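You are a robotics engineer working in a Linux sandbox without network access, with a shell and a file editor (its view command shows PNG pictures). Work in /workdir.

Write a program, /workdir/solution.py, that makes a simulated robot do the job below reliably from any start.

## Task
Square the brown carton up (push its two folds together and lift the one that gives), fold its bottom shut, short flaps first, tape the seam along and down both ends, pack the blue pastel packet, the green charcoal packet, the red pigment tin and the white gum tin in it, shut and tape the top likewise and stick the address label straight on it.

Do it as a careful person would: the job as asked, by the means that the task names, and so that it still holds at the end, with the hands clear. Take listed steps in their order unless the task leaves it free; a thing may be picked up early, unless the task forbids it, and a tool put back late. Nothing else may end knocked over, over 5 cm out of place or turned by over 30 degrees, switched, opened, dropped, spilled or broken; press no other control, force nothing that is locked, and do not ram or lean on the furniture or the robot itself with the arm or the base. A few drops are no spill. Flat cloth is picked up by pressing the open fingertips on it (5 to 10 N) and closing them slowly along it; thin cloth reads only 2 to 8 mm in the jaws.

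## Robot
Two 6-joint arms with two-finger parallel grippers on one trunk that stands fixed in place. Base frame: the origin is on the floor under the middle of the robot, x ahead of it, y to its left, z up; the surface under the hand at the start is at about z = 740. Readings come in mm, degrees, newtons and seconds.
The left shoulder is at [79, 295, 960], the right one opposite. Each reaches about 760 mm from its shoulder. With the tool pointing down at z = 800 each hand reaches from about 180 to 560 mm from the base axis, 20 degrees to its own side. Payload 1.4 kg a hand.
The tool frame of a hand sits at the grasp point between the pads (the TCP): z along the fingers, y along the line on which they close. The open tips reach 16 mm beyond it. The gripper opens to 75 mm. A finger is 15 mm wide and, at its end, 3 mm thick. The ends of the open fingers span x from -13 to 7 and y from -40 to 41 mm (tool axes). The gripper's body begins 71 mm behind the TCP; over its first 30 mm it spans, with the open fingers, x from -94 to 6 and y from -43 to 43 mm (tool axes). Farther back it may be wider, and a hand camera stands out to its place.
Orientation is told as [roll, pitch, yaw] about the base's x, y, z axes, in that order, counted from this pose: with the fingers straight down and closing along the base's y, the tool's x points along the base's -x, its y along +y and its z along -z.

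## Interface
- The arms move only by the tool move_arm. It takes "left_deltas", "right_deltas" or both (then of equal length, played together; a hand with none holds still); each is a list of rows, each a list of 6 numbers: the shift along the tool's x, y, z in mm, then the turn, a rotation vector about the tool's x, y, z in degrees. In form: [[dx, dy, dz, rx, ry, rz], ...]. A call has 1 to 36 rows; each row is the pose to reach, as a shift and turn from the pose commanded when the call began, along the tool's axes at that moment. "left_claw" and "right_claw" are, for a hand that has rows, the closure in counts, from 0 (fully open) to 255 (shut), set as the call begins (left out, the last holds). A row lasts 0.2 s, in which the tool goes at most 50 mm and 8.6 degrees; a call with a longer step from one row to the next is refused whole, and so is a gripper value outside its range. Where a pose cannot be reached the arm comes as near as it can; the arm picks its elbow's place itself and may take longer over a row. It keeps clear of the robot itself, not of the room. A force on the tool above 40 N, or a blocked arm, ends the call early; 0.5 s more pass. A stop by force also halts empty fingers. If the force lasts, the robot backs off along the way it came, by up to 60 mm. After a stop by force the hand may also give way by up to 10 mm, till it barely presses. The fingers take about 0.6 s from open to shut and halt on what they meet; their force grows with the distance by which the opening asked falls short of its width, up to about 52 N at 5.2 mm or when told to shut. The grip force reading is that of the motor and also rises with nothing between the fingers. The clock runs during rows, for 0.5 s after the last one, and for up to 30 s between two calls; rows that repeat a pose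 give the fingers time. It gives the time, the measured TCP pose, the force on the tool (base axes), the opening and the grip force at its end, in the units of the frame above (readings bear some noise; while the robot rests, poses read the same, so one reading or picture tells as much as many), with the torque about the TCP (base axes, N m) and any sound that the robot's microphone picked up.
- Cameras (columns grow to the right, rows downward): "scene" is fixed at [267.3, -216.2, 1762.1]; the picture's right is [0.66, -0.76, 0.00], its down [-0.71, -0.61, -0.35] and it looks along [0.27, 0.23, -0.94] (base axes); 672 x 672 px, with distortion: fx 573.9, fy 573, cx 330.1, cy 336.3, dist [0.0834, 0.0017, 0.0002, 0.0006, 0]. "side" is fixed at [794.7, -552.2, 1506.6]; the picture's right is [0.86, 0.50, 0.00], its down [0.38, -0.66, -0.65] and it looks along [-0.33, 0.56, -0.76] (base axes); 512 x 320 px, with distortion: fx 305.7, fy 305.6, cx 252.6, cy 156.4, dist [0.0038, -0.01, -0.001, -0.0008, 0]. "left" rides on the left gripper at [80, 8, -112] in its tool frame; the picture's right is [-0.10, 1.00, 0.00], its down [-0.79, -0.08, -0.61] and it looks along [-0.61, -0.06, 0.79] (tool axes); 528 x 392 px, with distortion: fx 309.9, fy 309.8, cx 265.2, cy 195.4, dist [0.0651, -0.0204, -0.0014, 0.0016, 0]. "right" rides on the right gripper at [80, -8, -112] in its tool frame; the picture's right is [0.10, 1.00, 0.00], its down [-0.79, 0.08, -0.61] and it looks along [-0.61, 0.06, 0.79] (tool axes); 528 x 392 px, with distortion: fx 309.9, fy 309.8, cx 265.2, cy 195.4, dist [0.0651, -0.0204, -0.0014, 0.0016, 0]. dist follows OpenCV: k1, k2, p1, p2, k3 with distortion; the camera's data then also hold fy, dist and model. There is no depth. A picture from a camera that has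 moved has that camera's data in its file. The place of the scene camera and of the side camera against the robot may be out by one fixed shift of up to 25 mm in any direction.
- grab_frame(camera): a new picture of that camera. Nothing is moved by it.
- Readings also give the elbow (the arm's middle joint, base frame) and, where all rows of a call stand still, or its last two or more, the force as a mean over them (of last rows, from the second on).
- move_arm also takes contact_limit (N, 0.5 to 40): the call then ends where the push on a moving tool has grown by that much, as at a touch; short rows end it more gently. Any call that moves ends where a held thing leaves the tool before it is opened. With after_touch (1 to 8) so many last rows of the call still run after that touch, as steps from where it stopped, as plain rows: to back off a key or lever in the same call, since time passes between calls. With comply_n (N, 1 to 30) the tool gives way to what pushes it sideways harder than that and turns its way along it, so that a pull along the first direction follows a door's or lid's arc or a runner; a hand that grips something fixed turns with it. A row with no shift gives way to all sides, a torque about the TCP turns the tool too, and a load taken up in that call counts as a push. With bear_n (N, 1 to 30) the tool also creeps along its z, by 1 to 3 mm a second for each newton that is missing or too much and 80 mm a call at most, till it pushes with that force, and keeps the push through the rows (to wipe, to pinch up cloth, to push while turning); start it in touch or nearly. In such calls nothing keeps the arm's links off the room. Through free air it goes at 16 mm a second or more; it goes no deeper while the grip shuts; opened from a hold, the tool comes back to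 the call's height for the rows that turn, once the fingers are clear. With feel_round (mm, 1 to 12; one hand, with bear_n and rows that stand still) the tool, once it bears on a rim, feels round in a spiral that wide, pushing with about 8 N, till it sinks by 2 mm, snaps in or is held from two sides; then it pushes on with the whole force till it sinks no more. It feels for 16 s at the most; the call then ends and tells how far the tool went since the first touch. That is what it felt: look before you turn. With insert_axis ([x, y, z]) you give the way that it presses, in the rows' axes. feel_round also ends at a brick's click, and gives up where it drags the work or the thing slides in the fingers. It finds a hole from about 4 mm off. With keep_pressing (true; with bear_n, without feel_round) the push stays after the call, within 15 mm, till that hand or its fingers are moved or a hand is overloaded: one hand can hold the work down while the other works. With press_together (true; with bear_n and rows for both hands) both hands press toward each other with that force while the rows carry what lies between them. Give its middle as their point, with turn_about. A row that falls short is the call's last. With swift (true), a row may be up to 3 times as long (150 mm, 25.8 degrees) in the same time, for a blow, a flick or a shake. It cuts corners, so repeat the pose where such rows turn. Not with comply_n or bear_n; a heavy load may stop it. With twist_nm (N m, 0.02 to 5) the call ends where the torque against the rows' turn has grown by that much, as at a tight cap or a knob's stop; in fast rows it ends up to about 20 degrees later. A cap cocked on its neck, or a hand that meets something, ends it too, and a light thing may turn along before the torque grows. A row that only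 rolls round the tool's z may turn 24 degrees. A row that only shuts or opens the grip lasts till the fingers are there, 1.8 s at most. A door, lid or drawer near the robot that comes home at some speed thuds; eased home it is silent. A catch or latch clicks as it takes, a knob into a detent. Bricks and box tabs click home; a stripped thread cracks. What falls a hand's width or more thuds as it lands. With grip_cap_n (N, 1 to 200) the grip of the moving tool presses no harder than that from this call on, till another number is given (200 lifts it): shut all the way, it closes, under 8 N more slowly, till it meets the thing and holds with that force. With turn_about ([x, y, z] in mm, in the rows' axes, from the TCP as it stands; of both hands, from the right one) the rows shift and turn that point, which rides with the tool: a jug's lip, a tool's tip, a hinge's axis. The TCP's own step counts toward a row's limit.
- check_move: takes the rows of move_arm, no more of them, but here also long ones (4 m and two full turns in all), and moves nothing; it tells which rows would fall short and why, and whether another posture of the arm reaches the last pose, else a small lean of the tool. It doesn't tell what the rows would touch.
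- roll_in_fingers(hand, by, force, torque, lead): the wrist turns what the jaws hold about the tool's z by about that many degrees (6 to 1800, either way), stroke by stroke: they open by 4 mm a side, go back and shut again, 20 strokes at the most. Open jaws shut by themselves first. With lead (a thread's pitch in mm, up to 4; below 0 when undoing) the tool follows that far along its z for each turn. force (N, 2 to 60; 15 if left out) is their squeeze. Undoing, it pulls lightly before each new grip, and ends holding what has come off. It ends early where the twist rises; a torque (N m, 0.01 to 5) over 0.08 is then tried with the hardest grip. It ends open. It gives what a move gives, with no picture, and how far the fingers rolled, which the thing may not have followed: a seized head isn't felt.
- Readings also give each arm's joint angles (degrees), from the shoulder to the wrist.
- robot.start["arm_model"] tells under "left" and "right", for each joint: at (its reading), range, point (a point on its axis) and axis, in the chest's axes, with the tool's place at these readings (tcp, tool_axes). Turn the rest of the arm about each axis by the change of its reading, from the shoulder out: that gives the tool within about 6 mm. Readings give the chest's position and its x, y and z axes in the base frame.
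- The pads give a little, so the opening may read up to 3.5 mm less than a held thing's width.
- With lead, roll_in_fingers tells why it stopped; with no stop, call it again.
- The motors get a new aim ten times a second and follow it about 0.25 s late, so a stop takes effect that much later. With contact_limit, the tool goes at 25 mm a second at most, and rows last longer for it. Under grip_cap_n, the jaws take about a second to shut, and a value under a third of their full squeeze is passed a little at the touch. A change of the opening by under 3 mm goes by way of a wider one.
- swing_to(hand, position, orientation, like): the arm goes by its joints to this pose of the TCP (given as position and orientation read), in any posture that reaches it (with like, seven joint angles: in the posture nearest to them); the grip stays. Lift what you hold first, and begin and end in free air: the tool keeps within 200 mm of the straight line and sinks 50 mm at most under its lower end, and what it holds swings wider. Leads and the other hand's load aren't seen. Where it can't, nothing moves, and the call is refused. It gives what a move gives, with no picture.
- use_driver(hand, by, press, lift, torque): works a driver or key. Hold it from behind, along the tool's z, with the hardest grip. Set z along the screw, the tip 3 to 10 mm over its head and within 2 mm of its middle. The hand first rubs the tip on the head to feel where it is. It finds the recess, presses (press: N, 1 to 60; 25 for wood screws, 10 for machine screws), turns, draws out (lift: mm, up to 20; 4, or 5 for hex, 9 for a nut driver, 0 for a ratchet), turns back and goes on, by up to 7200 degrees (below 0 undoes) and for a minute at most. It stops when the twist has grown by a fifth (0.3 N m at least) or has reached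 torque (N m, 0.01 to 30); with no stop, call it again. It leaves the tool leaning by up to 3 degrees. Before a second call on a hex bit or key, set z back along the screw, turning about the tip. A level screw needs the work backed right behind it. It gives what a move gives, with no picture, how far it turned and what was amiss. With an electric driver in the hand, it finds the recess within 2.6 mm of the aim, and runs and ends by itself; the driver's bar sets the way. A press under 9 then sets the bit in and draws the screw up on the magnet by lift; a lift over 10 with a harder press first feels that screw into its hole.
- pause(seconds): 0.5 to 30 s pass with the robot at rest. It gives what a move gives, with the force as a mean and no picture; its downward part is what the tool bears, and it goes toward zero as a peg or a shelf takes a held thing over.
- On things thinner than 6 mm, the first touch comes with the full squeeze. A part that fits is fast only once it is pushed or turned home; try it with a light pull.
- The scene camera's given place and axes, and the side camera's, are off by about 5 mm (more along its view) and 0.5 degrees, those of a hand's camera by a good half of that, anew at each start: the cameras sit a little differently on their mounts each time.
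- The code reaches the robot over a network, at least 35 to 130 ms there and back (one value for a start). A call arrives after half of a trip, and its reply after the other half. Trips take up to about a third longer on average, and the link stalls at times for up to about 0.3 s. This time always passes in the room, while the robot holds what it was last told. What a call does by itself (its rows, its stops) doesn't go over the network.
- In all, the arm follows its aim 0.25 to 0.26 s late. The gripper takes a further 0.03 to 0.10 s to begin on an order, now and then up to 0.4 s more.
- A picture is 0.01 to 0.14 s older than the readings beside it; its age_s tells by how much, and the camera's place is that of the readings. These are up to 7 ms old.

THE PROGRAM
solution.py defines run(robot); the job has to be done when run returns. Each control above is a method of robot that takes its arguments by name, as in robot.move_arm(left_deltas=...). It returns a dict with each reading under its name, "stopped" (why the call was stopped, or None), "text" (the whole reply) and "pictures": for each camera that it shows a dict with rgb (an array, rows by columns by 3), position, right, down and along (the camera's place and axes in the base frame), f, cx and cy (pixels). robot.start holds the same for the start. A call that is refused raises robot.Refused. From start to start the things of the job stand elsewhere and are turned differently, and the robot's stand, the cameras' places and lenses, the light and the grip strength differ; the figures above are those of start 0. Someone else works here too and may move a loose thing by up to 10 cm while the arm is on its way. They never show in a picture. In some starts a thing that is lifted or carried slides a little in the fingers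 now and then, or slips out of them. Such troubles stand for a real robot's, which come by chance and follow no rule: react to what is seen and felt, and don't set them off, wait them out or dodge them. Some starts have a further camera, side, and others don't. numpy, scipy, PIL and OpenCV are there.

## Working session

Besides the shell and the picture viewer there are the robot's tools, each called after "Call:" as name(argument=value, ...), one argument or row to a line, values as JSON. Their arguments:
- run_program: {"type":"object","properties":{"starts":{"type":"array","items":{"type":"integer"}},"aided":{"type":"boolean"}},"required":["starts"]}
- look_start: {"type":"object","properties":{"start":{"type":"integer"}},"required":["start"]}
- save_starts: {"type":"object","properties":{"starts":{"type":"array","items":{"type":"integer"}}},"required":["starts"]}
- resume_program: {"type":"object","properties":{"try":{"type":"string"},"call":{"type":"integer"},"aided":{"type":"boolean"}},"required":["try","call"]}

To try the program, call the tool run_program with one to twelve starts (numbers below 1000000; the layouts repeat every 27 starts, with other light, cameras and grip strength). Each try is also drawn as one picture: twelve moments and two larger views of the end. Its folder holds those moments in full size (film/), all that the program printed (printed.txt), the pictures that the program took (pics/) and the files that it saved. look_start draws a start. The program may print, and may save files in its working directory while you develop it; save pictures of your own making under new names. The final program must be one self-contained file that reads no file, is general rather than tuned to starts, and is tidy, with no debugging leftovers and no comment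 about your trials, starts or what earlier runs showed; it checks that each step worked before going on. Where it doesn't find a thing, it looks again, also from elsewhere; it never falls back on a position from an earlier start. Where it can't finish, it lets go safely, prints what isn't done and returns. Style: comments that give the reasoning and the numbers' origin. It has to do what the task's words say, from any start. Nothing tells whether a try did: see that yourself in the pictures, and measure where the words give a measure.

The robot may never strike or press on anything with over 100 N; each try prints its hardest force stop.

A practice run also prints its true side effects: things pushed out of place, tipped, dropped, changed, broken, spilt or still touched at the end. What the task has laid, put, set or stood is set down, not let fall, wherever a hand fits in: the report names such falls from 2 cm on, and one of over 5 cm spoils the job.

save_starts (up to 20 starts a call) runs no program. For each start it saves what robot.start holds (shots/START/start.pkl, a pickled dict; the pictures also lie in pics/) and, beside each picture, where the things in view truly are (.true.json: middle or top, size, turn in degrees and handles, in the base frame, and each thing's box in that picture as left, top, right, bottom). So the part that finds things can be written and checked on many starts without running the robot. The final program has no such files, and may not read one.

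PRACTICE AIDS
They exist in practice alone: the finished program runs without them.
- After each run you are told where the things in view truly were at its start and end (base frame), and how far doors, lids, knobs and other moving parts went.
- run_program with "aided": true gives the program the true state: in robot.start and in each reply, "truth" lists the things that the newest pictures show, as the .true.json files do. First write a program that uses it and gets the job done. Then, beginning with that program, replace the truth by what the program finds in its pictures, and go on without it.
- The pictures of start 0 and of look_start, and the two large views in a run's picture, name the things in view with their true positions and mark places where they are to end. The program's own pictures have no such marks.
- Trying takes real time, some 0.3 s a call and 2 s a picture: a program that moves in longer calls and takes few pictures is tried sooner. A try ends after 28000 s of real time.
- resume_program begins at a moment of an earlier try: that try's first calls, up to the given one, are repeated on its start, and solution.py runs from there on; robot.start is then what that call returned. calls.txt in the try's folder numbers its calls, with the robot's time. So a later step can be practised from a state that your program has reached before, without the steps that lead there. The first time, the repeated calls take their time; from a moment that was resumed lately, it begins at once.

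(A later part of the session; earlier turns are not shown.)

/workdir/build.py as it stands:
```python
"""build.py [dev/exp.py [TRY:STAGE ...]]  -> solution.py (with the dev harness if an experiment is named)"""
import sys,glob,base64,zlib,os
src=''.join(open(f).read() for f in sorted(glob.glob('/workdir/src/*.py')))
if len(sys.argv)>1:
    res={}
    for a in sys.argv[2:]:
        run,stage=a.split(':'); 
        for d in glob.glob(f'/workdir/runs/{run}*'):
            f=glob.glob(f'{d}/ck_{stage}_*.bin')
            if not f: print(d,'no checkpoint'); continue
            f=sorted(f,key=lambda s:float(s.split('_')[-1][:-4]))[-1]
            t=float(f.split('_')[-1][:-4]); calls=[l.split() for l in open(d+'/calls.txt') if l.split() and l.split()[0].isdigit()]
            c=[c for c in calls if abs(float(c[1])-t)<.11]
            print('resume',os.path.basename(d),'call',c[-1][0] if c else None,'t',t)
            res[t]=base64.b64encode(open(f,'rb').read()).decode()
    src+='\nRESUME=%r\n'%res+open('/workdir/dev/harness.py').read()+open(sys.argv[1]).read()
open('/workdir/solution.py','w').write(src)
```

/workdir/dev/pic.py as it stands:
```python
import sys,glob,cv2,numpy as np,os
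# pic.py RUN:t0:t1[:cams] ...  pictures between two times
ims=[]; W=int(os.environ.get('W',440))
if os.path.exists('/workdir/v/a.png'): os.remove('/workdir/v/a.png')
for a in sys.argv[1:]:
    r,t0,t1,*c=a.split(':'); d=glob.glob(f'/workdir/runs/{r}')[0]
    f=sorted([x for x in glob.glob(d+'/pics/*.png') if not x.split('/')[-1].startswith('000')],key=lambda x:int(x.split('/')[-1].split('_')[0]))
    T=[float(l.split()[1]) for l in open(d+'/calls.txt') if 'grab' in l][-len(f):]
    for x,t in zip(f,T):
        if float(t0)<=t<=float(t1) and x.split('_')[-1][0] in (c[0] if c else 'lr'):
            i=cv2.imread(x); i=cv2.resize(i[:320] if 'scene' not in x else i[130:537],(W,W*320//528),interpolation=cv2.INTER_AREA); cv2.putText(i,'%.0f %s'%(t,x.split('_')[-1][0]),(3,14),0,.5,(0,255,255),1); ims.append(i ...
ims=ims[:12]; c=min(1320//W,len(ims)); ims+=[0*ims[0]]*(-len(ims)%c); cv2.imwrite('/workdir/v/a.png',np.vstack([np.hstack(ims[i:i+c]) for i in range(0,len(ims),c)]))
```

```bash
cd /workdir; awk 'NR>1' runs/092_start1014/calls.txt | cut -c1-140 | awk '{t=$2+0} {print}' | sed -n '200,420p'
```

```text
201 424.7 s move_arm
202 425.5 s move_arm
203 426.4 s move_arm
204 427.6 s move_arm
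205 428.6 s move_arm
206 429.9 s move_arm
207 431.1 s move_arm
208 432.6 s move_arm
209 434.4 s move_arm
210 434.4 s grab_frame
211 440.1 s move_arm
212 440.1 s grab_frame
213 441.1 s move_arm
214 442.4 s move_arm
215 443.6 s move_arm
216 444.6 s move_arm
217 446.1 s move_arm
218 448.1 s move_arm
219 449.6 s move_arm
220 451.2 s move_arm
221 458.6 s move_arm
222 460.7 s move_arm
223 460.8 s grab_frame
224 462.8 s move_arm
225 462.8 s grab_frame
226 466.0 s move_arm
227 466.0 s grab_frame
228 468.4 s move_arm
229 468.4 s grab_frame
230 471.7 s move_arm
231 474.1 s move_arm
232 476.5 s move_arm
233 477.8 s move_arm
234 479.2 s move_arm
235 481.1 s move_arm
236 482.8 s move_arm
237 484.2 s move_arm
238 487.8 s move_arm
239 489.5 s move_arm
240 492.2 s move_arm
241 492.2 s grab_frame
242 497.1 s move_arm
243 501.7 s move_arm
244 503.4 s move_arm
245 503.5 s check_move
246 505.0 s move_arm
247 506.6 s move_arm
248 508.7 s move_arm
249 510.1 s move_arm
250 511.5 s move_arm
251 512.8 s move_arm
252 514.6 s move_arm
253 516.2 s move_arm
254 517.7 s move_arm
255 525.6 s move_arm
256 527.2 s move_arm
257 528.7 s move_arm
258 529.9 s move_arm
259 530.8 s move_arm
260 531.8 s move_arm
261 532.9 s move_arm
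262 534.1 s move_arm
263 535.6 s move_arm
264 537.4 s move_arm
265 537.4 s grab_frame
266 541.3 s move_arm
267 541.3 s grab_frame
268 544.6 s move_arm
269 544.7 s grab_frame
270 550.2 s move_arm
271 551.9 s move_arm
272 551.9 s grab_frame
273 554.6 s move_arm
274 554.6 s grab_frame
275 559.1 s move_arm
276 559.1 s grab_frame
277 562.8 s move_arm
278 562.8 s grab_frame
279 564.9 s move_arm
280 565.0 s grab_frame
281 568.8 s move_arm
282 571.8 s move_arm
283 571.9 s grab_frame
284 575.2 s move_arm
285 575.3 s grab_frame
286 577.0 s move_arm
287 584.6 s move_arm
288 585.6 s move_arm
289 586.5 s move_arm
290 587.5 s move_arm
291 589.9 s move_arm
292 594.0 s move_arm
293 596.4 s move_arm
294 599.5 s move_arm
295 599.5 s grab_frame
296 603.9 s move_arm
297 603.9 s grab_frame
298 608.6 s move_arm
299 609.6 s move_arm
300 610.5 s move_arm
301 611.5 s move_arm
302 613.9 s move_arm
303 621.4 s move_arm
304 623.8 s move_arm
305 629.2 s move_arm
306 629.2 s grab_frame
307 631.6 s move_arm
308 631.7 s grab_frame
309 638.5 s move_arm
310 639.5 s move_arm
311 640.5 s move_arm
312 641.4 s move_arm
313 643.8 s move_arm
314 651.1 s move_arm
315 653.5 s move_arm
316 657.2 s move_arm
317 657.2 s grab_frame
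318 660.6 s move_arm
319 660.7 s grab_frame
320 665.6 s move_arm
321 665.6 s grab_frame
322 665.7 s grab_frame
323 666.8 s move_arm
324 667.8 s move_arm
325 668.7 s move_arm
326 669.7 s move_arm
327 670.8 s move_arm
328 671.8 s move_arm
329 674.5 s move_arm
330 675.7 s move_arm
331 676.7 s move_arm
332 681.1 s move_arm
333 681.2 s grab_frame
334 682.2 s move_arm
335 683.8 s move_arm
336 684.8 s move_arm
337 685.8 s move_arm
338 686.7 s move_arm
339 689.4 s move_arm
340 690.5 s move_arm
341 691.7 s move_arm
342 692.6 s move_arm
343 693.6 s move_arm
344 694.9 s move_arm
345 696.3 s move_arm
346 697.9 s move_arm
347 701.0 s move_arm
348 701.1 s grab_frame
349 704.8 s move_arm
350 704.8 s grab_frame
351 704.9 s grab_frame
352 706.0 s move_arm
353 706.9 s move_arm
354 707.9 s move_arm
355 708.8 s move_arm
356 710.0 s move_arm
357 710.9 s move_arm
358 713.7 s move_arm
359 715.0 s move_arm
360 718.0 s move_arm
361 718.7 s move_arm
362 719.7 s move_arm
363 720.6 s move_arm
364 721.6 s move_arm
365 722.7 s move_arm
366 723.9 s move_arm
367 725.2 s move_arm
368 726.6 s move_arm
369 732.4 s move_arm
370 732.4 s grab_frame
371 732.5 s grab_frame
372 733.5 s move_arm
373 734.5 s move_arm
374 735.4 s move_arm
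375 736.4 s move_arm
376 737.6 s move_arm
377 738.6 s move_arm
378 741.6 s move_arm
379 742.7 s move_arm
380 743.7 s move_arm
381 751.1 s move_arm
382 751.1 s grab_frame
383 753.7 s move_arm
384 753.7 s grab_frame
385 756.2 s move_arm
386 756.2 s grab_frame
387 758.6 s move_arm
388 760.1 s move_arm
389 761.1 s move_arm
390 762.2 s move_arm
391 763.2 s move_arm
392 765.8 s move_arm
393 766.9 s move_arm
394 767.9 s move_arm
395 768.8 s move_arm
396 769.8 s move_arm
397 770.9 s move_arm
398 772.3 s move_arm
399 773.9 s move_arm
400 776.9 s move_arm
401 776.9 s grab_frame
402 779.9 s move_arm
403 785.9 s move_arm
404 786.9 s move_arm
405 788.0 s move_arm
406 789.0 s move_arm
407 791.4 s move_arm
408 793.8 s move_arm
409 796.2 s move_arm
410 801.7 s move_arm
411 801.8 s grab_frame
412 804.0 s move_arm
413 804.1 s grab_frame
414 808.0 s move_arm
415 808.1 s grab_frame
416 813.2 s move_arm
417 813.2 s grab_frame
418 813.3 s grab_frame
419 814.3 s move_arm
420 815.3 s move_arm
421 816.5 s move_arm
```

```bash
cd /workdir; W=440 python dev/pic.py 092_start1014:540:670
```

```text
(no output)
```

View /workdir/v/a.png

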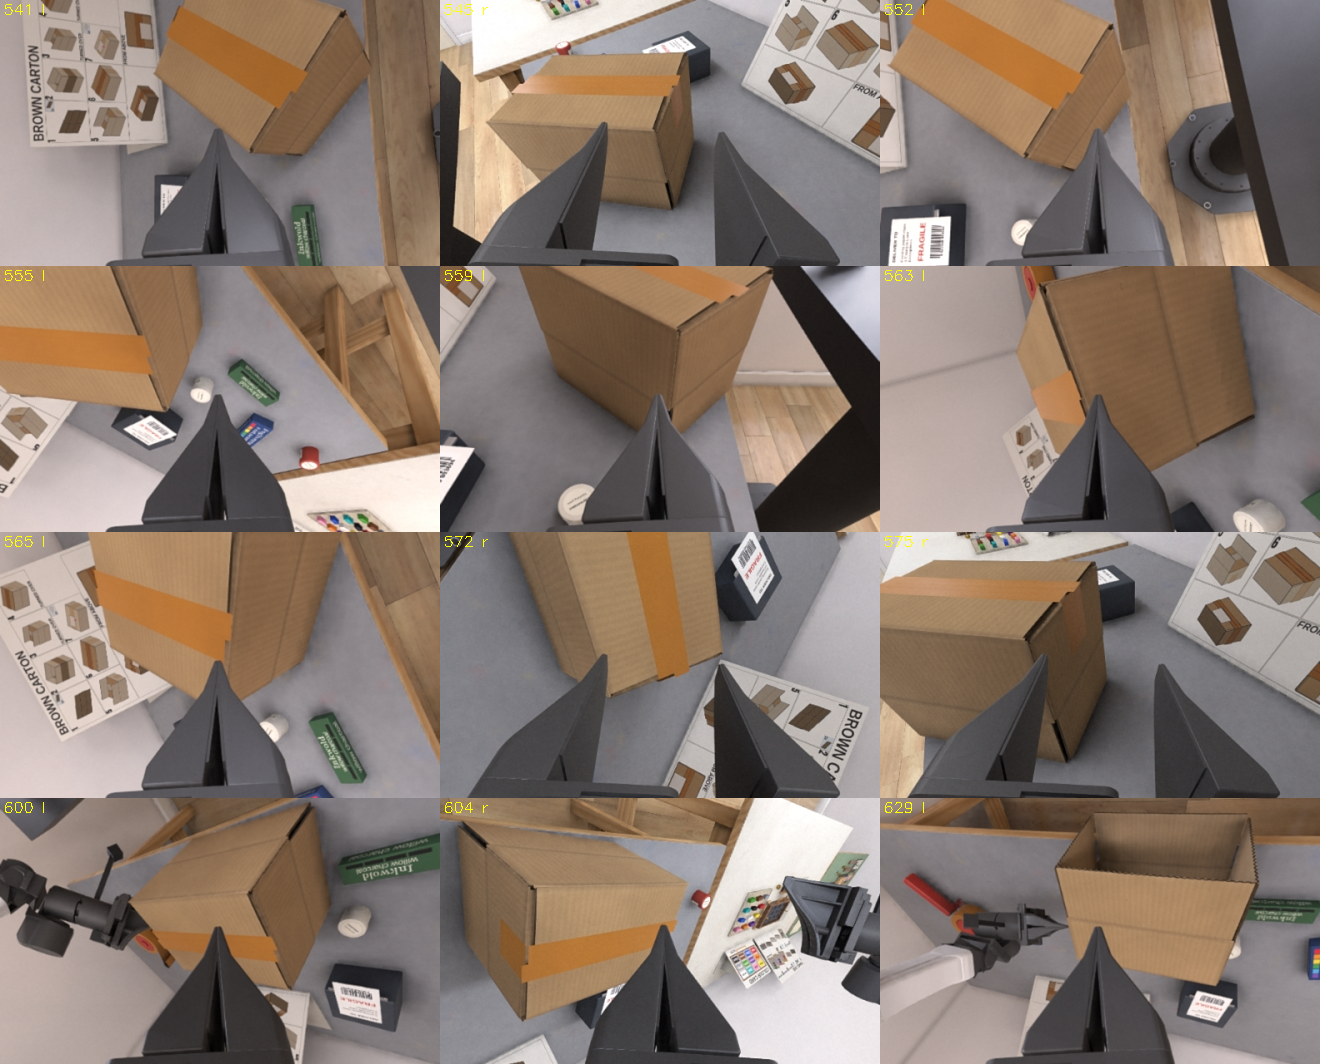

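```bash
cd /workdir; cat mk.sh; ls dev; cat dev/tail.py 2>/dev/null | head -150; nproc
```

```text
#!/bin/bash
# mk.sh 'main body' [RUN:stage...]
b="$1"; shift; (cat dev/flow.py; printf 'def main(scene):\n    s=scene; %s\n' "$b") > dev/x.py; python build.py dev/x.py "$@"
b1.py
cal1.pkl
cal1.py
cal12.pkl
cal13.pkl
cal18.pkl
cal19.pkl
cal2.py
cal23.pkl
cal3.py
cal5.pkl
cal6.pkl
cal8.pkl
cal9.pkl
caldata.pkl
camlib.py
e1.py
e10.py
e11.py
e12.py
e13.py
e14.py
e15.py
e16.py
e17.py
e18.py
e19.py
e2.py
e20.py
e21.py
e3.py
e4.py
e5.py
e6.py
e7.py
e8.py
e9.py
ed.py
final_a.py
final_b.py
fit1.py
flow.py
flow_old.py
g1.py
g10.py
g11.py
g12.py
g2.py
g3.py
g4.py
g5.py
g6.py
g7.py
g8.py
g9.py
h1.py
h2.py
h3.py
h4.py
h5.py
h6.py
h7.py
hand.py
harness.py
l1.py
l2.py
l3.py
l4.py
labcases.pkl
last.py
lay.py
layouts.pkl
lib0.py
look1.py
m1.py
new.py
pic.py
pre.py
s1.py
s2.py
s3.py
s4.py
s5.py
s6.py
s7.py
s8.py
sc1.bin
sc12.bin
sc18.bin
sc23.bin
sc5.bin
sc8.bin
shots.py
steps.py
t1.py
t10.py
t11.py
t12.py
t13.py
t14.py
t15.py
t16.py
t17.py
t18.py
t19.py
t2.py
t20.py
t21.py
t22.py
t23.py
t24.py
t25.py
t26.py
t27.py
t28.py
t29.py
t3.py
t30.py
t31.py
t32.py
t33.py
t4.py
t5.py
t6.py
t7.py
t8.py
t9.py
tidy1.py
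tidy2.py
tr.py
v1.py
v10.py
v11.py
v2.py
v3.py
v4.py
v5.py
v6.py
v7.py
v8.py
v9.py
w1.py
w2.py
w3.py
w4.py
w5.py
w6.py
w7.py
w8.py
x.py
x1.py
x2.py
x27.py
x3.py
x4.py
x5.py
x6.py
x_guard.py
x_turn.py
y1.py
y2.py
y3.py
y4.py
y5.py
y6.py
y7.py
y8.py
y9.py
2
```

```bash
cd /workdir; cat dev/flow.py; cat build.py; cat lg.sh
```

```text
for n in('spread_long_flaps','draw_near','shift_good','drag','press_open','crease','carry_carton','ready_gun','take_gun','put_gun','recover','find_carton','take_label','tape_seam'): traced(n)
WATCH[0]=('roll',)
_ag=Body.agree
def agree(s,h):
    a=s.q(h); _ag(s,h); log('agree',h,s.drives[h].sure,s.q(h)-a,s.q(h)-s.drives[h].aim)
Body.agree=agree
_al=Body.allowed
def allowed(s,h,g):
    r=_al(s,h,g); log('allowed',r,s.q('left').round()); return r
Body.allowed=allowed
def lt():
    t=TRUTH.get('address label'); c,R,_=ctruth()
    if not t or c is None: return None
    U=rz(heading(R[:,0])); return 'label',I((t['centre']-c)@U),'yaw',round(wrap(t['yaw']-heading(R[:,0]),180)),'tilt',t['tilt'],t['foot_top_z'],round(NOW[0]-t['t'])
def stages(scene,upto=99):
    for k,(name,f,*d) in enumerate(JOB[:upto]):
        if k>=getattr(scene,'done',0):
            attempt(scene,f,*d); scene.done=k+1; checkpoint(scene,'%02d'%k); pr(scene.body,name,[])
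    log(lt())
_ts=tape_shows
def tape_shows(s,h):
    r=_ts(s,h); log('tape_shows',h,r); return r

def t56(s):
    g=s.things.pop('gun'); s.things['carton'].shape[TOP]=(55,100,55,100); s.step_aside(*HANDS); see_carton(s)
    s.hunt('gun',[],[('right',patch(700,-430,250,250))]*3); stages(s,16)
def t61(s):
    t=folded(s.things['carton'],LONG,-10); t=Thing(t.build,(vec(390,-139,876),t.axes),t.shape); s.things['carton']=t
    s.carton_doubts=[folded(t,SHORT,pair) for pair in product(np.arange(100,0,-47),repeat=2)]
    recover(s); s.retrying=True; fold_short_flaps(s); pr(s.body,'end',[])
_ld=let_down
def let_down(s,h,pose):
    r=_ld(s,h,pose); log('let_down',h,s.in_hand[h].name,r,round(s.body.pose(h)[0][2]-chained(pose,s.in_hand[h].grasp)[0][2],1)); return r
"""build.py [dev/exp.py [TRY:STAGE ...]]  -> solution.py (with the dev harness if an experiment is named)"""
import sys,glob,base64,zlib,os
src=''.join(open(f).read() for f in sorted(glob.glob('/workdir/src/*.py')))
if len(sys.argv)>1:
    res={}
    for a in sys.argv[2:]:
        run,stage=a.split(':'); 
        for d in glob.glob(f'/workdir/runs/{run}*'):
            f=glob.glob(f'{d}/ck_{stage}_*.bin')
            if not f: print(d,'no checkpoint'); continue
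            f=sorted(f,key=lambda s:float(s.split('_')[-1][:-4]))[-1]
            t=float(f.split('_')[-1][:-4]); calls=[l.split() for l in open(d+'/calls.txt') if l.split() and l.split()[0].isdigit()]
            c=[c for c in calls if abs(float(c[1])-t)<.11]
            print('resume',os.path.basename(d),'call',c[-1][0] if c else None,'t',t)
            res[t]=base64.b64encode(open(f,'rb').read()).decode()
    src+='\nRESUME=%r\n'%res+open('/workdir/dev/harness.py').read()+open(sys.argv[1]).read()
open('/workdir/solution.py','w').write(src)
#!/bin/bash
# lg.sh RUN_start from to [width]
awk -v a=$2 -v b=$3 '$1+0>=a && $1+0<=b' runs/$1/log.txt | sed -E 's/ +\]/]/g;s/\[ +/[/g;s/  +/ /g;s/\. / /g;s/\.\]/]/g' | grep -v checkpoint | cut -c1-${4:-140}
```

```bash
cd /workdir; cat src/20_arm.py | sed -n '1,400p' | grep -n "def \|^class " ; sed -n 1,260p src/50_motion.py
```

```text
19:def shoulder(hand):
23:def nominal_chain(hand, q):
30:    def link(length, angle):
45:def nominal_joints(hand, place, R):
63:def torques(chain, point, force):
68:def gravity_torques(chain, load):
90:def hand_balls(opening):
107:class Arm:
110:    def __init__(self, hand):
116:    def empty(self):
121:    def bending(self, q, errors, load):
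127:    def chain(self, q, errors=None, load=None):
136:    def pose(self, q):
140:    def camera(self, q, errors=None, load=None):
144:    def joints(self, place, R):
152:    def balls(self, q, opening=None):


# ---------------------------------------------------------------- moving

class GiveUp(Exception):
    """A step could not be done."""


def fixed(shape):
    return Part(shape, (ORIGIN, np.eye(3)), None)


class Room:
    """What the arms must keep clear of, as boxes."""

    # The robot's own bench, which carries the arms, and the space over it that the robot guards:
    # with room to spare, and as closely as check_move shows it.
    BENCH = fixed(block(-200, 170, -390, 390, 0, 919))
    WIDE_GUARD = [fixed(block(-200, 110, -120, 120, 0, 1050))]
    CLOSE_GUARD = [fixed(block(-200, 10, -150, 150, 0, 1150)), fixed(block(5, 115, 245, 355, 0, 1030))]

    def __init__(self, parts, guard=WIDE_GUARD):
        parts = [self.BENCH, *guard, *parts]
        self.axes = np.hstack([part.pose[1] for part in parts]).astype(np.float32)
        self.middles = np.hstack([part.pose[0] @ part.pose[1] + part.shape.middle for part in parts]).astype(np.float32)
        self.halves = np.hstack([part.shape.half for part in parts]).astype(np.float32)

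    def gaps(self, centres, radii):
        """Distance of each ball from the nearest box or the table."""
        over = np.abs(centres.astype(np.float32) @ self.axes - self.middles) - self.halves
        x, y, z = (np.maximum(over[..., k::3], 0) for k in range(3))
        return np.minimum(np.sqrt((x * x + y * y + z * z).min(-1)), centres[..., 2] - TABLE) - radii


def ball_gap(a, b):
    """Least distance between two sets of balls."""
    squares = (a[0] ** 2).sum(-1)[..., :, None] + (b[0] ** 2).sum(-1)[..., None, :] - 2 * a[0] @ transposed(b[0])
    return (np.sqrt(np.maximum(squares, 0)) - a[1][:, None] - b[1]).min((-1, -2))


def other(hand):
    return HANDS[hand == "left"]


# About how many mm the hand's farthest point goes for a degree of each joint.
SWEEP = vec(8, 8, 7, 4.5, 3.5, 2)
# The joints' stiffness in N m per degree, their friction in degrees (a fixed part and a part per N m),
# and how far they sink for each N m of gravity; all from comparing commands with readings.
STIFFNESS = np.radians(vec(80, 80, 80, 10, 10, 10))
FRICTION, FRICTION_RISE = vec(0.33, 0.16, 0.56, 0.8, 0.85, 0.85), vec(0.13, 0.18, 0.13, 1, 1, 1)
SINKING = vec(0, 0.035, 0.05, 0.1, 0.65, 0.3)
# A row may go 50 mm and 8.6 degrees.
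ROW_SHIFT, ROW_TURN, MOST_ROWS = 46, 8.1, 36

Goal = namedtuple("Goal", "place axes force", defaults=(None, ORIGIN))


def between(a, b, n):
    return a + np.outer(np.arange(1, n + 1) / n, b - a)


def find_way(start, end, gap, margin):
    """Postures from start to end, joined by straight lines on which gap(postures) stays over the margin.

    Near an end that is itself closer than that, no more is asked than to draw away.
    """
    ends = np.array([start, end])
    at_ends = gap(ends) - 1.5

    def distance(a, b):
        return norm((a - b) * SWEEP)

    def free_part(a, b):
        way = between(a, b, int(distance(a, b) / 18) + 1)
        need = np.minimum(margin, (at_ends + 0.12 * distance(way[:, None], ends)).min(1))
        return way[:np.r_[gap(way) < need, True].argmax()], len(way)

    def free(a, b):
        way, n = free_part(a, b)
        return len(way) == n

    if free(start, end):
        return [end]
    rng = np.random.default_rng(0)
    trees = [[start], [end]]
    parents = [[-1], [-1]]

    def grow(k, target):
        i = int(np.argmin(distance(np.array(trees[k]), target)))
        way, n = free_part(trees[k][i], target)
        for q in way[::-4][::-1]:
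            trees[k].append(q)
            parents[k].append(i)
            i = len(trees[k]) - 1
        return i, len(way) == n

    def branch(k, i):
        return [] if i < 0 else branch(k, parents[k][i]) + [trees[k][i]]

    for count in range(600):
        k = count % 2
        target = trees[k][rng.integers(len(trees[k]))] + rng.normal(0, 18, 6) - vec(0, 8, 0, 0, 0, 0)
        i = grow(k, target.clip(RANGE[:, 0] + 2, RANGE[:, 1] - 2))[0]
        j, met = grow(1 - k, trees[k][i])
        if met:
            way = (branch(k, i) + branch(1 - k, j)[-2::-1])[::1 - 2 * k]
            break
    else:
        return None
    for sweep in range(3):
        if sweep:
            way = [start, *np.vstack([between(a, b, 5) for a, b in zip(way, way[1:])])]
        short, i = [way[0]], 0
        while i < len(way) - 1:
            i = next((j for j in range(len(way) - 1, i + 1, -1) if free(way[i], way[j])), i + 1)
            short.append(way[i])
        way = short
    return way[1:]


class Drive:
    """What one arm has been told, and the allowance for its soft, sticking joints."""

    def __init__(self, arm, q):
        self.arm = arm
        self.aim = q                    # the joint readings that are wanted
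        self.sent = q                   # the joint angles that are commanded
        self.force = ORIGIN             # the wanted push on the work
        self.sense = np.zeros(6)        # the way in which each joint moved last
        self.trim = np.zeros(6)
        self.sure = True                # whether the robot is known to count from the same command
        # Learnt for each joint: the error of FRICTION as a share of it, and a fixed offset.
        self.learnt = np.zeros((6, 2))
        self.doubt = np.tile(np.diag([0.2, 0.3]) ** 2, (6, 1, 1))

    def allowances(self, q, force):
        """The lead that holds posture and force, and the further lead that overcomes friction."""
        c = nominal_chain(self.arm.hand, q)
        bare, loaded = gravity_torques(c, NO_LOAD), gravity_torques(c, self.arm.load)
        push = torques(c, c.place + c.axes @ self.arm.point, force)
        lead = (push + bare - loaded) / STIFFNESS - SINKING * bare + self.learnt[:, 1] + self.trim
        return lead, (FRICTION + FRICTION_RISE * np.abs(loaded - push)) * (1 + self.learnt[:, 0])

    def commands(self, qs, forces):
        lead, friction = self.allowances(qs, forces)
        senses = []
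        for step in np.diff(np.vstack([self.aim, qs]), axis=0):
            self.sense = np.where(np.abs(step) > 0.02, np.sign(step), self.sense)
            senses.append(self.sense)
        self.aim, self.force = qs[-1], forces[-1]
        return (qs + lead + friction * senses).clip(RANGE[:, 0] + 0.3, RANGE[:, 1] - 0.3)

    def learn(self, q, moved):
        """One Kalman step for each joint that has come to rest after a clear move through free air."""
        row = np.c_[self.sense * self.allowances(q, ORIGIN)[1], np.ones(6)] * moved[:, None]
        self.doubt = self.doubt + np.diag([0.02, 0.04]) ** 2
        gain = apply(self.doubt, row)
        gain /= ((gain * row).sum(1) + 0.25 ** 2)[:, None]
        self.learnt += gain * (self.aim - q).clip(-3, 3)[:, None]
        self.doubt = self.doubt - gain[:, :, None] * (row[:, None, :] @ self.doubt)

    def felt(self, q):
        """The push on the work, from how far the joints lag behind their commands."""
        c = nominal_chain(self.arm.hand, q)
        lead, friction = self.allowances(q, ORIGIN)
        J = np.cross(c.hinges, c.place + c.axes @ self.arm.point - c.points) / 1000 / STIFFNESS[:, None]
        return np.linalg.lstsq(J / friction[:, None], (self.sent - q - lead) / friction, rcond=None)[0]


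class Body:
    """The two arms, moved by goals for their true tool poses."""

    def __init__(self, robot):
        self.robot, self.reply = robot, robot.start
        self.arms = {hand: Arm(hand) for hand in HANDS}
        self.drives = {hand: Drive(self.arms[hand], self.q(hand)) for hand in HANDS}
        self.heard = []

    def q(self, hand):
        return np.array(self.reply[hand + "_joint angles"], float)[JOINTS]

    def pose(self, hand):
        return self.arms[hand].pose(self.q(hand))

    def aim(self, hand):
        return Goal(*self.arms[hand].pose(self.drives[hand].aim), self.drives[hand].force)

    def felt(self, hand):
        return self.drives[hand].felt(self.q(hand))

    def opening(self, hand):
        return self.reply[hand + "_opening"]

    def note(self, reply):
        self.reply = reply
        self.heard += re.findall("rip|snap", str(reply.get("heard", "")))

    def wait(self, seconds):
        self.note(self.robot.pause(seconds=seconds))

    def send(self, commands, openings=None, **options):
        """Play rows of commanded joint angles.  False if the robot ended the move early."""
        ways = {hand: np.vstack([self.drives[hand].sent, qs]) for hand, qs in commands.items()}
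        splits = 1
        for hand, way in ways.items():
            c = nominal_chain(hand, way)
            steps = pose_step((c.place[:-1], c.axes[:-1]), (c.place[1:], c.axes[1:]))
            lengths = np.maximum(norm(steps[:, :3]) / ROW_SHIFT, norm(steps[:, 3:]) / ROW_TURN)
            splits = np.maximum(splits, np.ceil(lengths))
        ways = {hand: np.vstack([between(a, b, int(n)) for a, b, n in zip(way, way[1:], splits)])
                for hand, way in ways.items()}
        for hand, opening in (openings or {}).items():
            self.arms[hand].opening = max(opening, 0)
            options[hand + "_claw"] = int(round(255 * (1 - np.clip(opening, 0, 75) / 75)))
        for first in range(0, int(splits.sum()), MOST_ROWS):
            for hand, way in ways.items():
                rows, drive = way[first:first + MOST_ROWS], self.drives[hand]
                deltas = pose_step(nominal_chain(hand, drive.sent), nominal_chain(hand, rows))
                options[hand + "_deltas"] = deltas.tolist()
                drive.sent = rows[-1]
            self.note(self.robot.move_arm(**options))
            if self.reply["stopped"] or any("out of reach" in key for key in self.reply):
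                # From here on the robot counts from about where the hands are.
                for hand, drive in self.drives.items():
                    drive.sure = False
                    if hand in ways or self.reply["stopped"]:
                        drive.aim = drive.sent = self.q(hand)
                        drive.force, drive.trim = ORIGIN, np.zeros(6)
                return False
        return True

    def agree(self, hand):
        """Rows count from the last command, which a stop leaves in doubt.  A swing is given outright and ends that."""
        drive = self.drives[hand]
        place, axes = nominal_chain(hand, drive.sent)[:2]
        angles = Rotation.from_matrix(axes @ DOWN).as_euler("xyz", degrees=True)
        with suppress(self.robot.Refused):
            self.note(self.robot.swing_to(hand=hand, position=place.tolist(), orientation=angles.tolist(),
                                          like=np.insert(drive.sent, 2, 0).tolist()))
            drive.sure = not self.reply["stopped"]

    def allowed(self, hand, goals):
        """Whether the robot would take a hand through the goals, with the other arm standing as it does."""
        drive = copy(self.drives[hand])
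        places, axes, forces = map(np.array, zip(*goals))
        commands = drive.commands(self.arms[hand].joints(places, axes)[0], forces)
        rows = pose_step(nominal_chain(hand, drive.sent), nominal_chain(hand, commands))
        return "other arm" not in self.robot.check_move(**{hand + "_deltas": rows.tolist()})["text"]

    def play(self, ways, openings=None, **options):
        """Follow, for each hand, rows of (wanted joint readings, wanted push); the shorter way waits at its end."""
        n = max(len(qs) for qs, _ in ways.values())
        padded = {hand: [np.pad(rows, ((0, n - len(rows)), (0, 0)), "edge") for rows in way]
                  for hand, way in ways.items()}
        return self.send({hand: self.drives[hand].commands(*way) for hand, way in padded.items()}, openings, **options)

    def move(self, goals, openings=None, step=25, rows=1, rest=0, **options):
        """Straight lines through each hand's goals, all hands keeping in step.

        A line takes at least so many rows, none longer than step; rest adds rows that stand still.
```

```bash
cd /workdir; ./mk.sh "stages(s,7)"; cat dev/harness.py | head -120
```

```text
import pickle,io,zlib,base64,sys,time,traceback,types
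np.set_printoptions(precision=1,suppress=True,linewidth=170)
_G=globals(); LOG=[]; TRUTH={}; NOW=[0.]; VIEWS=[]
def _names():
    N={id(v):k for k,v in _G.items() if isinstance(v,(type,types.FunctionType))}
    N.update({id(v):('GOODS',k) for k,v in GOODS.items()}); return N
def dumps(o):
    N=_names(); f=io.BytesIO()
    class P(pickle.Pickler):
        def persistent_id(s,x):
            if isinstance(x,Spy): return 'ROBOT'
            if isinstance(x,(type,types.FunctionType)) and id(x) in N and getattr(x,'__module__','')==__name__: return N[id(x)]
    P(f).dump(o); return zlib.compress(f.getvalue(),3)
def loads(b,robot=None):
    class U(pickle.Unpickler):
        def persistent_load(s,k): return robot if k=='ROBOT' else GOODS[k[1]] if isinstance(k,tuple) else _G[k]
    return U(io.BytesIO(zlib.decompress(b))).load()
def _vget(s):
    d=dict(s.__dict__); d['gain']=(s.image[...,:3].mean((0,1))/s.rgb.mean((0,1))); del d['image']; d['rgb']=cv2.imencode('.jpg',s.rgb[...,::-1],[1,97])[1]; d['free']=cv2.imencode('.png',s.free.astype('u1'))[1]; return d
def _vset(s,d):
    s.__dict__.update(d); s.rgb=cv2.imdecode(d['rgb'],1)[...,::-1]; s.free=cv2.imdecode(d['free'],0)>0; s.image=cv2.GaussianBlur((s.rgb*d['gain']).astype('f4'),(0,0),.8)
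    s.image=np.dstack([s.image,table_brightness(s.image,s.free)])
View.__getstate__=_vget; View.__setstate__=_vset
def log(*a):
    with open('log.txt','a') as f: print('%.1f'%NOW[0],*a,file=f)
class Spy:
    def __init__(s,r): s.r=r; s.start=r.start; s.Refused=r.Refused; s.take(r.start)
    def take(s,rep):
        NOW[0]=rep.get('time_s',NOW[0])
        for t in rep.get('truth',[]) or []: TRUTH[t['name']]=dict(t,t=NOW[0])
    def __getattr__(s,n):
        def call(**k):
            rep=getattr(s.r,n)(**k); s.take(rep)
            odd=[x for x in rep if 'out of reach' in x]
            if rep.get('stopped') or odd: log('STOP',rep.get('stopped'),[(x,rep[x]) for x in odd],[np.round(rep.get(h+'_joint angles'))for h in HANDS])
            if rep.get('heard'): log('heard',rep['heard'])
            return rep
        return call
def checkpoint(scene,stage):
    scene.body.reply={k:v for k,v in scene.body.reply.items() if k!='pictures'}
    open('ck_%s_%.2f.bin'%(stage,NOW[0]),'wb').write(dumps(scene)); log('== checkpoint',stage)
def restore(robot):
    for t,b in sorted(RESUME.items(),key=lambda x:abs(x[0]-robot.start['time_s'])):
        if abs(t-robot.start['time_s'])<2: return loads(base64.b64decode(b),robot)
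    for t,b in sorted(RESUME.items())[::-1]:
        if t<robot.start['time_s'] and robot.start['time_s']>5:
            s=loads(base64.b64decode(b),robot); s.body.reply=robot.start
            for h,d in s.body.drives.items():
                d.aim=d.sent=s.body.q(h); d.sure=False; d.force=ORIGIN; s.body.arms[h].opening=s.body.opening(h)
            return s
def run(robot):
    robot=Spy(robot); scene=restore(robot) or Scene(robot)
    try: main(scene)
    except Exception: print('FAILED at',NOW[0],traceback.format_exc().strip().split('\n')[-1]); log(' < '.join('%s:%d'%(f.name,f.lineno) for f in traceback.extract_tb(sys.exc_info()[2])[::-1] if f.name!='g'))
    open('views.bin','wb').write(dumps((VIEWS,TRUTH)))
TN={'blue packet':'blue pastel packet','green packet':'green charcoal packet','red tin':'red pigment tin','white tin':'white gum tin','carton':'brown carton','gun':'red tape gun','label':'address label'}
def traced(name):
    f=_G[name]
    def g(*a,**k):
        log('>',name,*[x for x in a if isinstance(x,(str,int,float))])
        try: return f(*a,**k)
        except GiveUp as e: log('!',name,e); raise
    g.__name__=name; _G[name]=g
_fit=Eyes.fit
def fit(s,thing,views,*a,**k):
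    r=_fit(s,thing,views,*a,**k); log('fit',len(views),'share %.2f'%r.share,r.place,'%.1f'%heading(r.axes[:,0]),'moved',r.place-thing.place,r.shape if len(r.shape) else ''); return r
if 'NOLOG' not in _G: Eyes.fit=fit
def tr(name):
    t=TRUTH.get(TN.get(name,name)); return t and (t['centre'],t.get('yaw'),t.get('tilt'),round(NOW[0]-t['t']))
def ctruth():
    A=[];B=[];DA=[];DB=[]; T={k[13:]:v for k,v in TRUTH.items() if k.startswith('brown carton ') and v['t']>=NOW[0]-.5}
    for s_,(a,w,h,ax) in dict(front=(0,-86.75,50.5,[1,0,0]),back=(0,86.75,50.5,[-1,0,0]),left=(-121.75,0,47,[0,0,-1]),right=(121.75,0,47,[0,0,1])).items():
        for e,sg in(('bottom',-1),('top',1)):
            t=T.get('%s %s flap'%(s_,e))
            if t:
                A.append([a,sg*h,w]);B.append(t['pivot'])
                if w: DA.append(np.array(ax)*sg*100); DB.append(np.array(t['axis'])*100)
    ang={"".join(w[0] for w in k.split()):round(t["now"],1) for k,t in sorted(T.items()) if "now" in t and k!="back wall" and abs(t["now"])>0.8}
    if len(A)<3: return None,None,ang
    A=np.array(A,float);B=np.array(B,float); R=Rotation.align_vectors(np.vstack([B-B.mean(0)]+DB),np.vstack([A-A.mean(0)]+DA))[0].as_matrix()
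    return B.mean(0)-R@A.mean(0),R,ang
def I(a): return ','.join(str(int(round(x))) for x in a)
def pr(body,tag='',hands=HANDS,cam='scene'):
    body.robot.grab_frame(camera=cam); c,R,ang=ctruth(); s=tag
    for h in hands: p=body.pose(h)[0]; s+=' %s %s e %s F %s'%(h[0].upper(),I(p),I(p-body.aim(h).place),I(body.felt(h)))
    if c is not None: s+=' | c %s hd %.0f up %s'%(I(c),heading(R[:,0]),I(100*R[2]))
    log(s,' '.join('%s=%g'%x for x in ang.items()))
WATCH=[0]; _move=Body.move
def move(s,goals,*a,**k):
    _move(s,goals,*a,**k)
    if WATCH[0] and sys._getframe(1).f_code.co_name in WATCH[0]: pr(s,'',list(goals))
Body.move=move
_picture=Scene.picture
def picture(s,hand):
    v=_picture(s,hand)
    if 'NOLOG' not in _G:
        f=sys._getframe(1); names=[]
        while f and len(names)<4: names.append(f.f_code.co_name); f=f.f_back
        VIEWS.append((NOW[0],names,dumps((v,{h:a.errors for h,a in s.body.arms.items()},s.eyes.cov,s.things))))
    return v
Scene.picture=picture
_send=Body.send
def send(s,commands,*a,**k):
    r=_send(s,commands,*a,**k)
    if 'NOLOG' not in _G:
        f=sys._getframe(1); names=[]
        while f and len(names)<2:
            if f.f_code.co_name not in('play','move','g','follow','send'): names.append(f.f_code.co_name)
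            f=f.f_back
        with open('moves.txt','a') as o: print('%.1f'%NOW[0],'<'.join(names),*['%s %s e %s F %s ft %s o %.0f g %.0f lag %.0f q3 %.0f;'%(h[0].upper(),I(s.pose(h)[0]),I(s.pose(h)[0]-s.aim(h).place),I(s.felt(h)),I(s.reply[h+'_ft_force']),s.opening(h),s.reply[h+'_gripper_force'],norm(nominal_chain(h,s.drives[h].sent).place-nominal_chain(h,s.q(h)).place),s.q(h)[2]) for h in commands],file=o)
    return r
Body.send=send
```

Call:
run_program(
  starts=[1014],
  aided=true,
)

```text
start 1014: the program ran to its end; ended at 512 s after 279 calls; force stops 0; side effects: none; picture: runs/093_start1014/film.png
truly, at the start (base frame, mm): brown carton middle [503.0, -73.0, 742.0], turned -83.0 degrees; blue pastel packet middle [523.0, 331.0, 752.0], turned 20.0 degrees; brown carton inside top [459.0, -78.0, 828.0], turned -83.0 degrees; green charcoal packet middle [421.0, 214.0, 751.0], turned -87.0 degrees; red pigment tin middle [560.0, 113.0, 761.0], turned 32.0 degrees; white gum tin middle [489.0, 229.0, 758.0], turned 30.0 degrees; address label middle [680.0, 152.0, 815.0], turned -95.0 degrees; brown carton left bottom flap middle [410.0, -49.0, 749.0], turned to 0.0 degrees (shut 90.0, open 0.0); brown carton front bottom flap middle [410.0, -84.0, 742.0], turned to 0.0 degrees (shut 90.0, open 0.0); brown carton back bottom flap middle [430.0, -253.0, 752.0], turned to 0.0 degrees (shut 90.0, open 0.0); brown carton left wall middle [499.0, -38.0, 749.0], turned to 2.0 degrees (shut 90.0, open 0.0); brown carton right bottom flap middle [438.0, -287.0, 745.0], turned to -0.0 degrees (shut 90.0, open 0.0); brown carton back wall middle [523.0, -242.0, 752.0], turned to 178.0 degrees (shut 90.0, open 0.0); brown carton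 left top flap middle [588.0, -28.0, 749.0], turned to 0.0 degrees (shut 90.0, open 0.0); brown carton front top flap middle [596.0, -62.0, 742.0], turned to 0.0 degrees (shut 90.0, open 0.0); brown carton back top flap middle [616.0, -231.0, 752.0], turned to 0.0 degrees (shut 90.0, open 0.0)
truly, at the end (base frame, mm): brown carton middle [387.0, -137.0, 876.0], turned -41.0 degrees; blue pastel packet middle [523.0, 331.0, 752.0], turned 20.0 degrees; brown carton inside top [444.0, -71.0, 921.0], turned -41.0 degrees; green charcoal packet middle [421.0, 214.0, 751.0], turned -87.0 degrees; red pigment tin middle [460.0, 478.0, 761.0], turned 92.0 degrees; white gum tin middle [489.0, 229.0, 758.0], turned 30.0 degrees; address label middle [680.0, 152.0, 815.0], turned -95.0 degrees; brown carton right wall middle [538.0, -153.0, 876.0], turned to 87.8 degrees (shut 90.0, open 0.0); brown carton right bottom flap middle [507.0, -124.0, 917.0], turned to 97.9 degrees (shut 90.0, open 0.0); brown carton front bottom flap middle [415.0, -104.0, 927.0], turned to 90.4 degrees (shut 90.0, open 0.0); brown carton right top flap middle [538.0, -153.0, 787.0], turned to 0.0 degrees (shut 90.0, open 0.0); brown carton back bottom flap middle [477.0, -43.0, 927.0], turned to 90.4 degrees (shut 90.0, open 0.0); red tape gun middle [538.0, -537.0, 769.0], turned 28.0 degrees; brown carton front top flap middle [387.0, -137.0, 783.0], turned to 0.7 degrees (shut 90.0, open 0.0); brown carton left bottom flap middle [386.0, -23.0, 917.0], turned to 97.8 degrees (shut 90.0, open 0.0); brown carton back wall middle [506.0, -10.0, 876.0], turned to 92.2 degrees (shut 90.0, open 0.0)
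truly, parts that move: brown carton left bottom flap turns from 90 (shut) to 0 (open) degrees: 0 at the start, 0 to 161.6 on the way, 97.8 at the end; brown carton front bottom flap turns from 90 (shut) to 0 (open) degrees: 0 at the start, -8.6 to 90.4 on the way, 90.4 at the end; brown carton back bottom flap turns from 90 (shut) to 0 (open) degrees: 0 at the start, -22.3 to 90.5 on the way, 90.4 at the end; brown carton left wall turns from 90 (shut) to 0 (open) degrees: 2 at the start, 2 to 135 on the way, 87.8 at the end; brown carton right bottom flap turns from 90 (shut) to 0 (open) degrees: -0 at the start, -0 to 162 on the way, 97.9 at the end; brown carton back wall turns from 90 (shut) to 0 (open) degrees: 178 at the start, 45 to 178 on the way, 92.2 at the end; brown carton left top flap turns from 90 (shut) to 0 (open) degrees: 0 at the start, 0 to 0.9 on the way, 0.8 at the end; brown carton front top flap turns from 90 (shut) to 0 (open) degrees: 0 at the start, 0 to 6.1 on the way, 0.7 at the end
```

```bash
cd /workdir; grep -an "tape_seam\|tape_shows" runs/093_start1014/log.txt; t=$(grep -a "> tape_seam" runs/093_start1014/log.txt | head -1 | cut -d' ' -f1); ./lg.sh 093_start1014 $t 520 170; W=440 python dev/pic.py 093_start1014:480:520
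```

```text
74:340.5 > tape_seam
119:500.9 tape_shows left True
122:511.6 tape_shows right True
340.5 fit 4 share 0.49 [440.1 -71 876.5] -40.3 moved [-1.5 -4.6 0] [87.4 0 0 0 0 52.6 101.8 52 98.9]
340.5 fit 4 share 0.44 [438.6 -69.3 876.5] -40.5 moved [-3 -3 0] [87.3 0 0 0 0 27.9 97.2 55 98.6]
340.5 fit 4 share 0.41 [439.6 -71.2 876.5] -40.2 moved [-2.1 -4.9 0] [87.5 0 0 0 0 53.8 94.8 2.8 98.2]
340.5 fit 4 share 0.37 [438.2 -70 876.5] -40.6 moved [-3.5 -3.7 0] [87.4 0 0 0 0 29.2 97.3 18.9 98.1]
340.5 fold the long bottom flaps | c 445,-74,876 hd -42 up 0,-100,0 bbf=52 fbf=52.6 ftf=1.8 lbf=97.9 lw=87.7 rbf=97.9 rw=87.7
340.5 > tape_seam
340.5 > ready_gun
340.5 > take_gun
351.3 fit 1 share 0.78 [673.1 -506.9 769] 10.4 moved [-0.5 -1.1 0] 
362.4 > put_gun
371.2 fit 1 share 0.80 [683.4 -506.2 769] 29.5 moved [6.8 -1.6 0] 
371.2 > take_gun
376.9 fit 1 share 0.75 [686.1 -508.5 769] 29.4 moved [2.7 -2.3 0] 
401.5 fit 2 share 0.59 [599.1 -202.3 1166.6] -152.6 moved [0 0 0] [-1.6 -0 2.9 1.5 0.5 -0.1]
407.6 fit 2 share 0.70 [440.2 -69.1 876.5] -40.3 moved [0.1 1.8 0] [87.8 0 0 0 0 51.1 96.7 49.5 98]
419.7 R 552,-161,882 e 4,-1,3 F 1,2,0 L 371,-15,927 e -8,2,-4 F 3,-2,-18 | c 446,-73,876 hd -41 up 0,-100,0 bbf=90.5 fbf=90.3 lbf=97.9 lw=87.7 rbf=97.9
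421.1 heard rip
421.1 R 543,-152,884 e 0,5,5 F -3,5,-1 L 373,-16,928 e -6,2,-3 F 5,-4,-17 | c 446,-73,876 hd -41 up 0,-100,0 bbf=90.5 fbf=90.4 lbf=97.9 lw=87.7 rbf=97.9
422.9 heard rip
422.9 R 541,-155,916 e -2,2,-3 F -2,4,-2 L 373,-15,928 e -6,2,-3 F 5,-4,-17 | c 446,-73,876 hd -42 up 0,-100,0 bbf=90.5 fbf=90.4 lbf=97.9 lw=87.7 rbf=97.9
424.8 R 522,-143,949 e -1,-3,2 F 1,2,-3 L 371,-15,927 e -8,3,-4 F 3,-3,-18 | c 446,-73,876 hd -42 up 0,-100,0 bbf=90.5 fbf=90.4 lbf=97.9 lw=87.7 rbf=97.9
426.2 heard rip
426.2 R 516,-138,935 e 5,-8,-7 F 2,2,-8 L 373,-15,928 e -7,2,-3 F 3,-2,-14 | c 446,-73,876 hd -42 up 0,-100,0 bbf=90.5 fbf=90.4 lbf=97.9 lw=87.7 rbf=97.9
429.8 heard rip, rip, rip
429.8 R 427,-64,934 e 2,-7,-8 F 1,1,-8 L 373,-15,928 e -7,2,-3 F 3,-2,-14 | c 446,-73,876 hd -42 up 0,-100,0 bbf=90.5 fbf=90.4 lbf=97.9 lw=87.7 rbf=97.9
434.8 fit 1 share 0.67 [440.4 -68.6 876.5] -40.5 moved [0.3 0.4 0] [87.8 0 0 0 0 90 96.7 90 98]
434.8 fit 1 share 0.50 [440.6 -67.9 876.5] -40.5 moved [0.4 1.2 0] [87.8 0 0 0 0 51.1 96.7 49.5 98]
434.8 fit 1 share 0.67 [440.4 -68.6 876.5] -40.5 moved [0.2 0.5 0] [87.8 0 0 0 0 90 96.7 90 98]
446.6 allowed True [20 58 47 74 39 93]
448.2 heard rip
448.2 R 388,-29,933 e -7,1,-9 F -2,-2,-2 | c 447,-74,877 hd -42 up 0,-100,0 bbf=90.5 fbf=90.4 lbf=97.8 lw=87.7
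449.8 heard rip
449.8 R 366,-10,935 e -5,-1,-8 F -1,-1,-2 | c 446,-74,877 hd -42 up 0,-100,0 bbf=90.5 fbf=90.4 lbf=97.8 lw=87.7
452.1 heard rip
452.1 R 338,19,908 e 5,-4,2 F -3,-1,2 | c 446,-74,877 hd -42 up 0,-100,0 bbf=90.4 fbf=90.4 lbf=97.8 lw=87.7
453.5 heard rip
453.5 R 347,19,912 e 5,3,8 F 7,-2,-1 | c 447,-74,877 hd -42 up 0,-100,0 bbf=90.4 fbf=90.4 lbf=97.8 lw=87.7
454.9 R 348,20,908 e 5,5,7 F 7,-2,-3 | c 447,-74,877 hd -42 up 0,-100,0 bbf=90.4 fbf=90.4 lbf=97.8 lw=87.7
456.4 heard rip
456.4 R 344,18,880 e 2,3,5 F 0,-5,1 | c 447,-74,877 hd -42 up 0,-100,0 bbf=90.4 fbf=90.4 lbf=97.8 lw=87.8
458.1 heard snap
458.1 R 338,21,878 e -4,6,1 F 4,-1,-3 | c 446,-74,877 hd -42 up 0,-100,0 bbf=90.4 fbf=90.4 lbf=97.8 lw=87.8
459.7 R 319,39,887 e 0,4,1 F -2,-1,3 | c 446,-74,877 hd -41 up 0,-100,0 bbf=90.4 fbf=90.4 lbf=97.8 lw=87.8
471.6 > put_gun
481.6 fit 1 share 0.72 [687.4 -507.8 769] 28.6 moved [1.3 0.7 0] 
488.7 fit 2 share 0.64 [439.1 -69.4 876.5] -40.0 moved [-1.3 -0.9 0] [87.8 0 0 0 0 87.5 90.1 87.4 90.9]
488.7 fit 2 share 0.63 [439.3 -69.5 876.5] -40.1 moved [-1.1 -0.9 0] [87.8 0 0 0 0 87.7 96.7 87.4 98.9]
495.6 fit 1 share 0.57 [438.6 -69.7 876.5] -40.4 moved [-0.4 -0.3 0] [87.8 0 0 0 0 87.5 90.1 87.4 90.9]
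498.3 fit 1 share 0.61 [438.9 -70 876.5] -40.8 moved [-0.1 -0.6 0] [87.8 0 0 0 0 87.5 90.1 87.4 90.9]
500.9 fit 1 share 0.75 [438.8 -69.8 876.5] -40.6 moved [-0.3 -0.4 0] [87.8 0 0 0 0 87.5 90.1 87.4 90.9]
500.9 tape_shows left True
507.9 fit 1 share 0.66 [439.8 -69.1 876.5] -40.3 moved [0.7 0.3 0] [87.8 0 0 0 0 87.5 90.1 87.4 90.9]
511.6 fit 1 share 0.58 [439.9 -71.1 876.5] -40.4 moved [0.8 -1.7 0] [87.8 0 0 0 0 87.5 90.1 87.4 90.9]
511.6 tape_shows right True
511.6 tape the bottom | c 446,-73,876 hd -41 up 0,-100,0 bbf=90.4 fbf=90.4 lbf=97.8 rbf=97.9 rw=87.8
511.6 ('label', '27,324,-61', 'yaw', -54, 'tilt', 0, [814.0, 816.0], 0)
```

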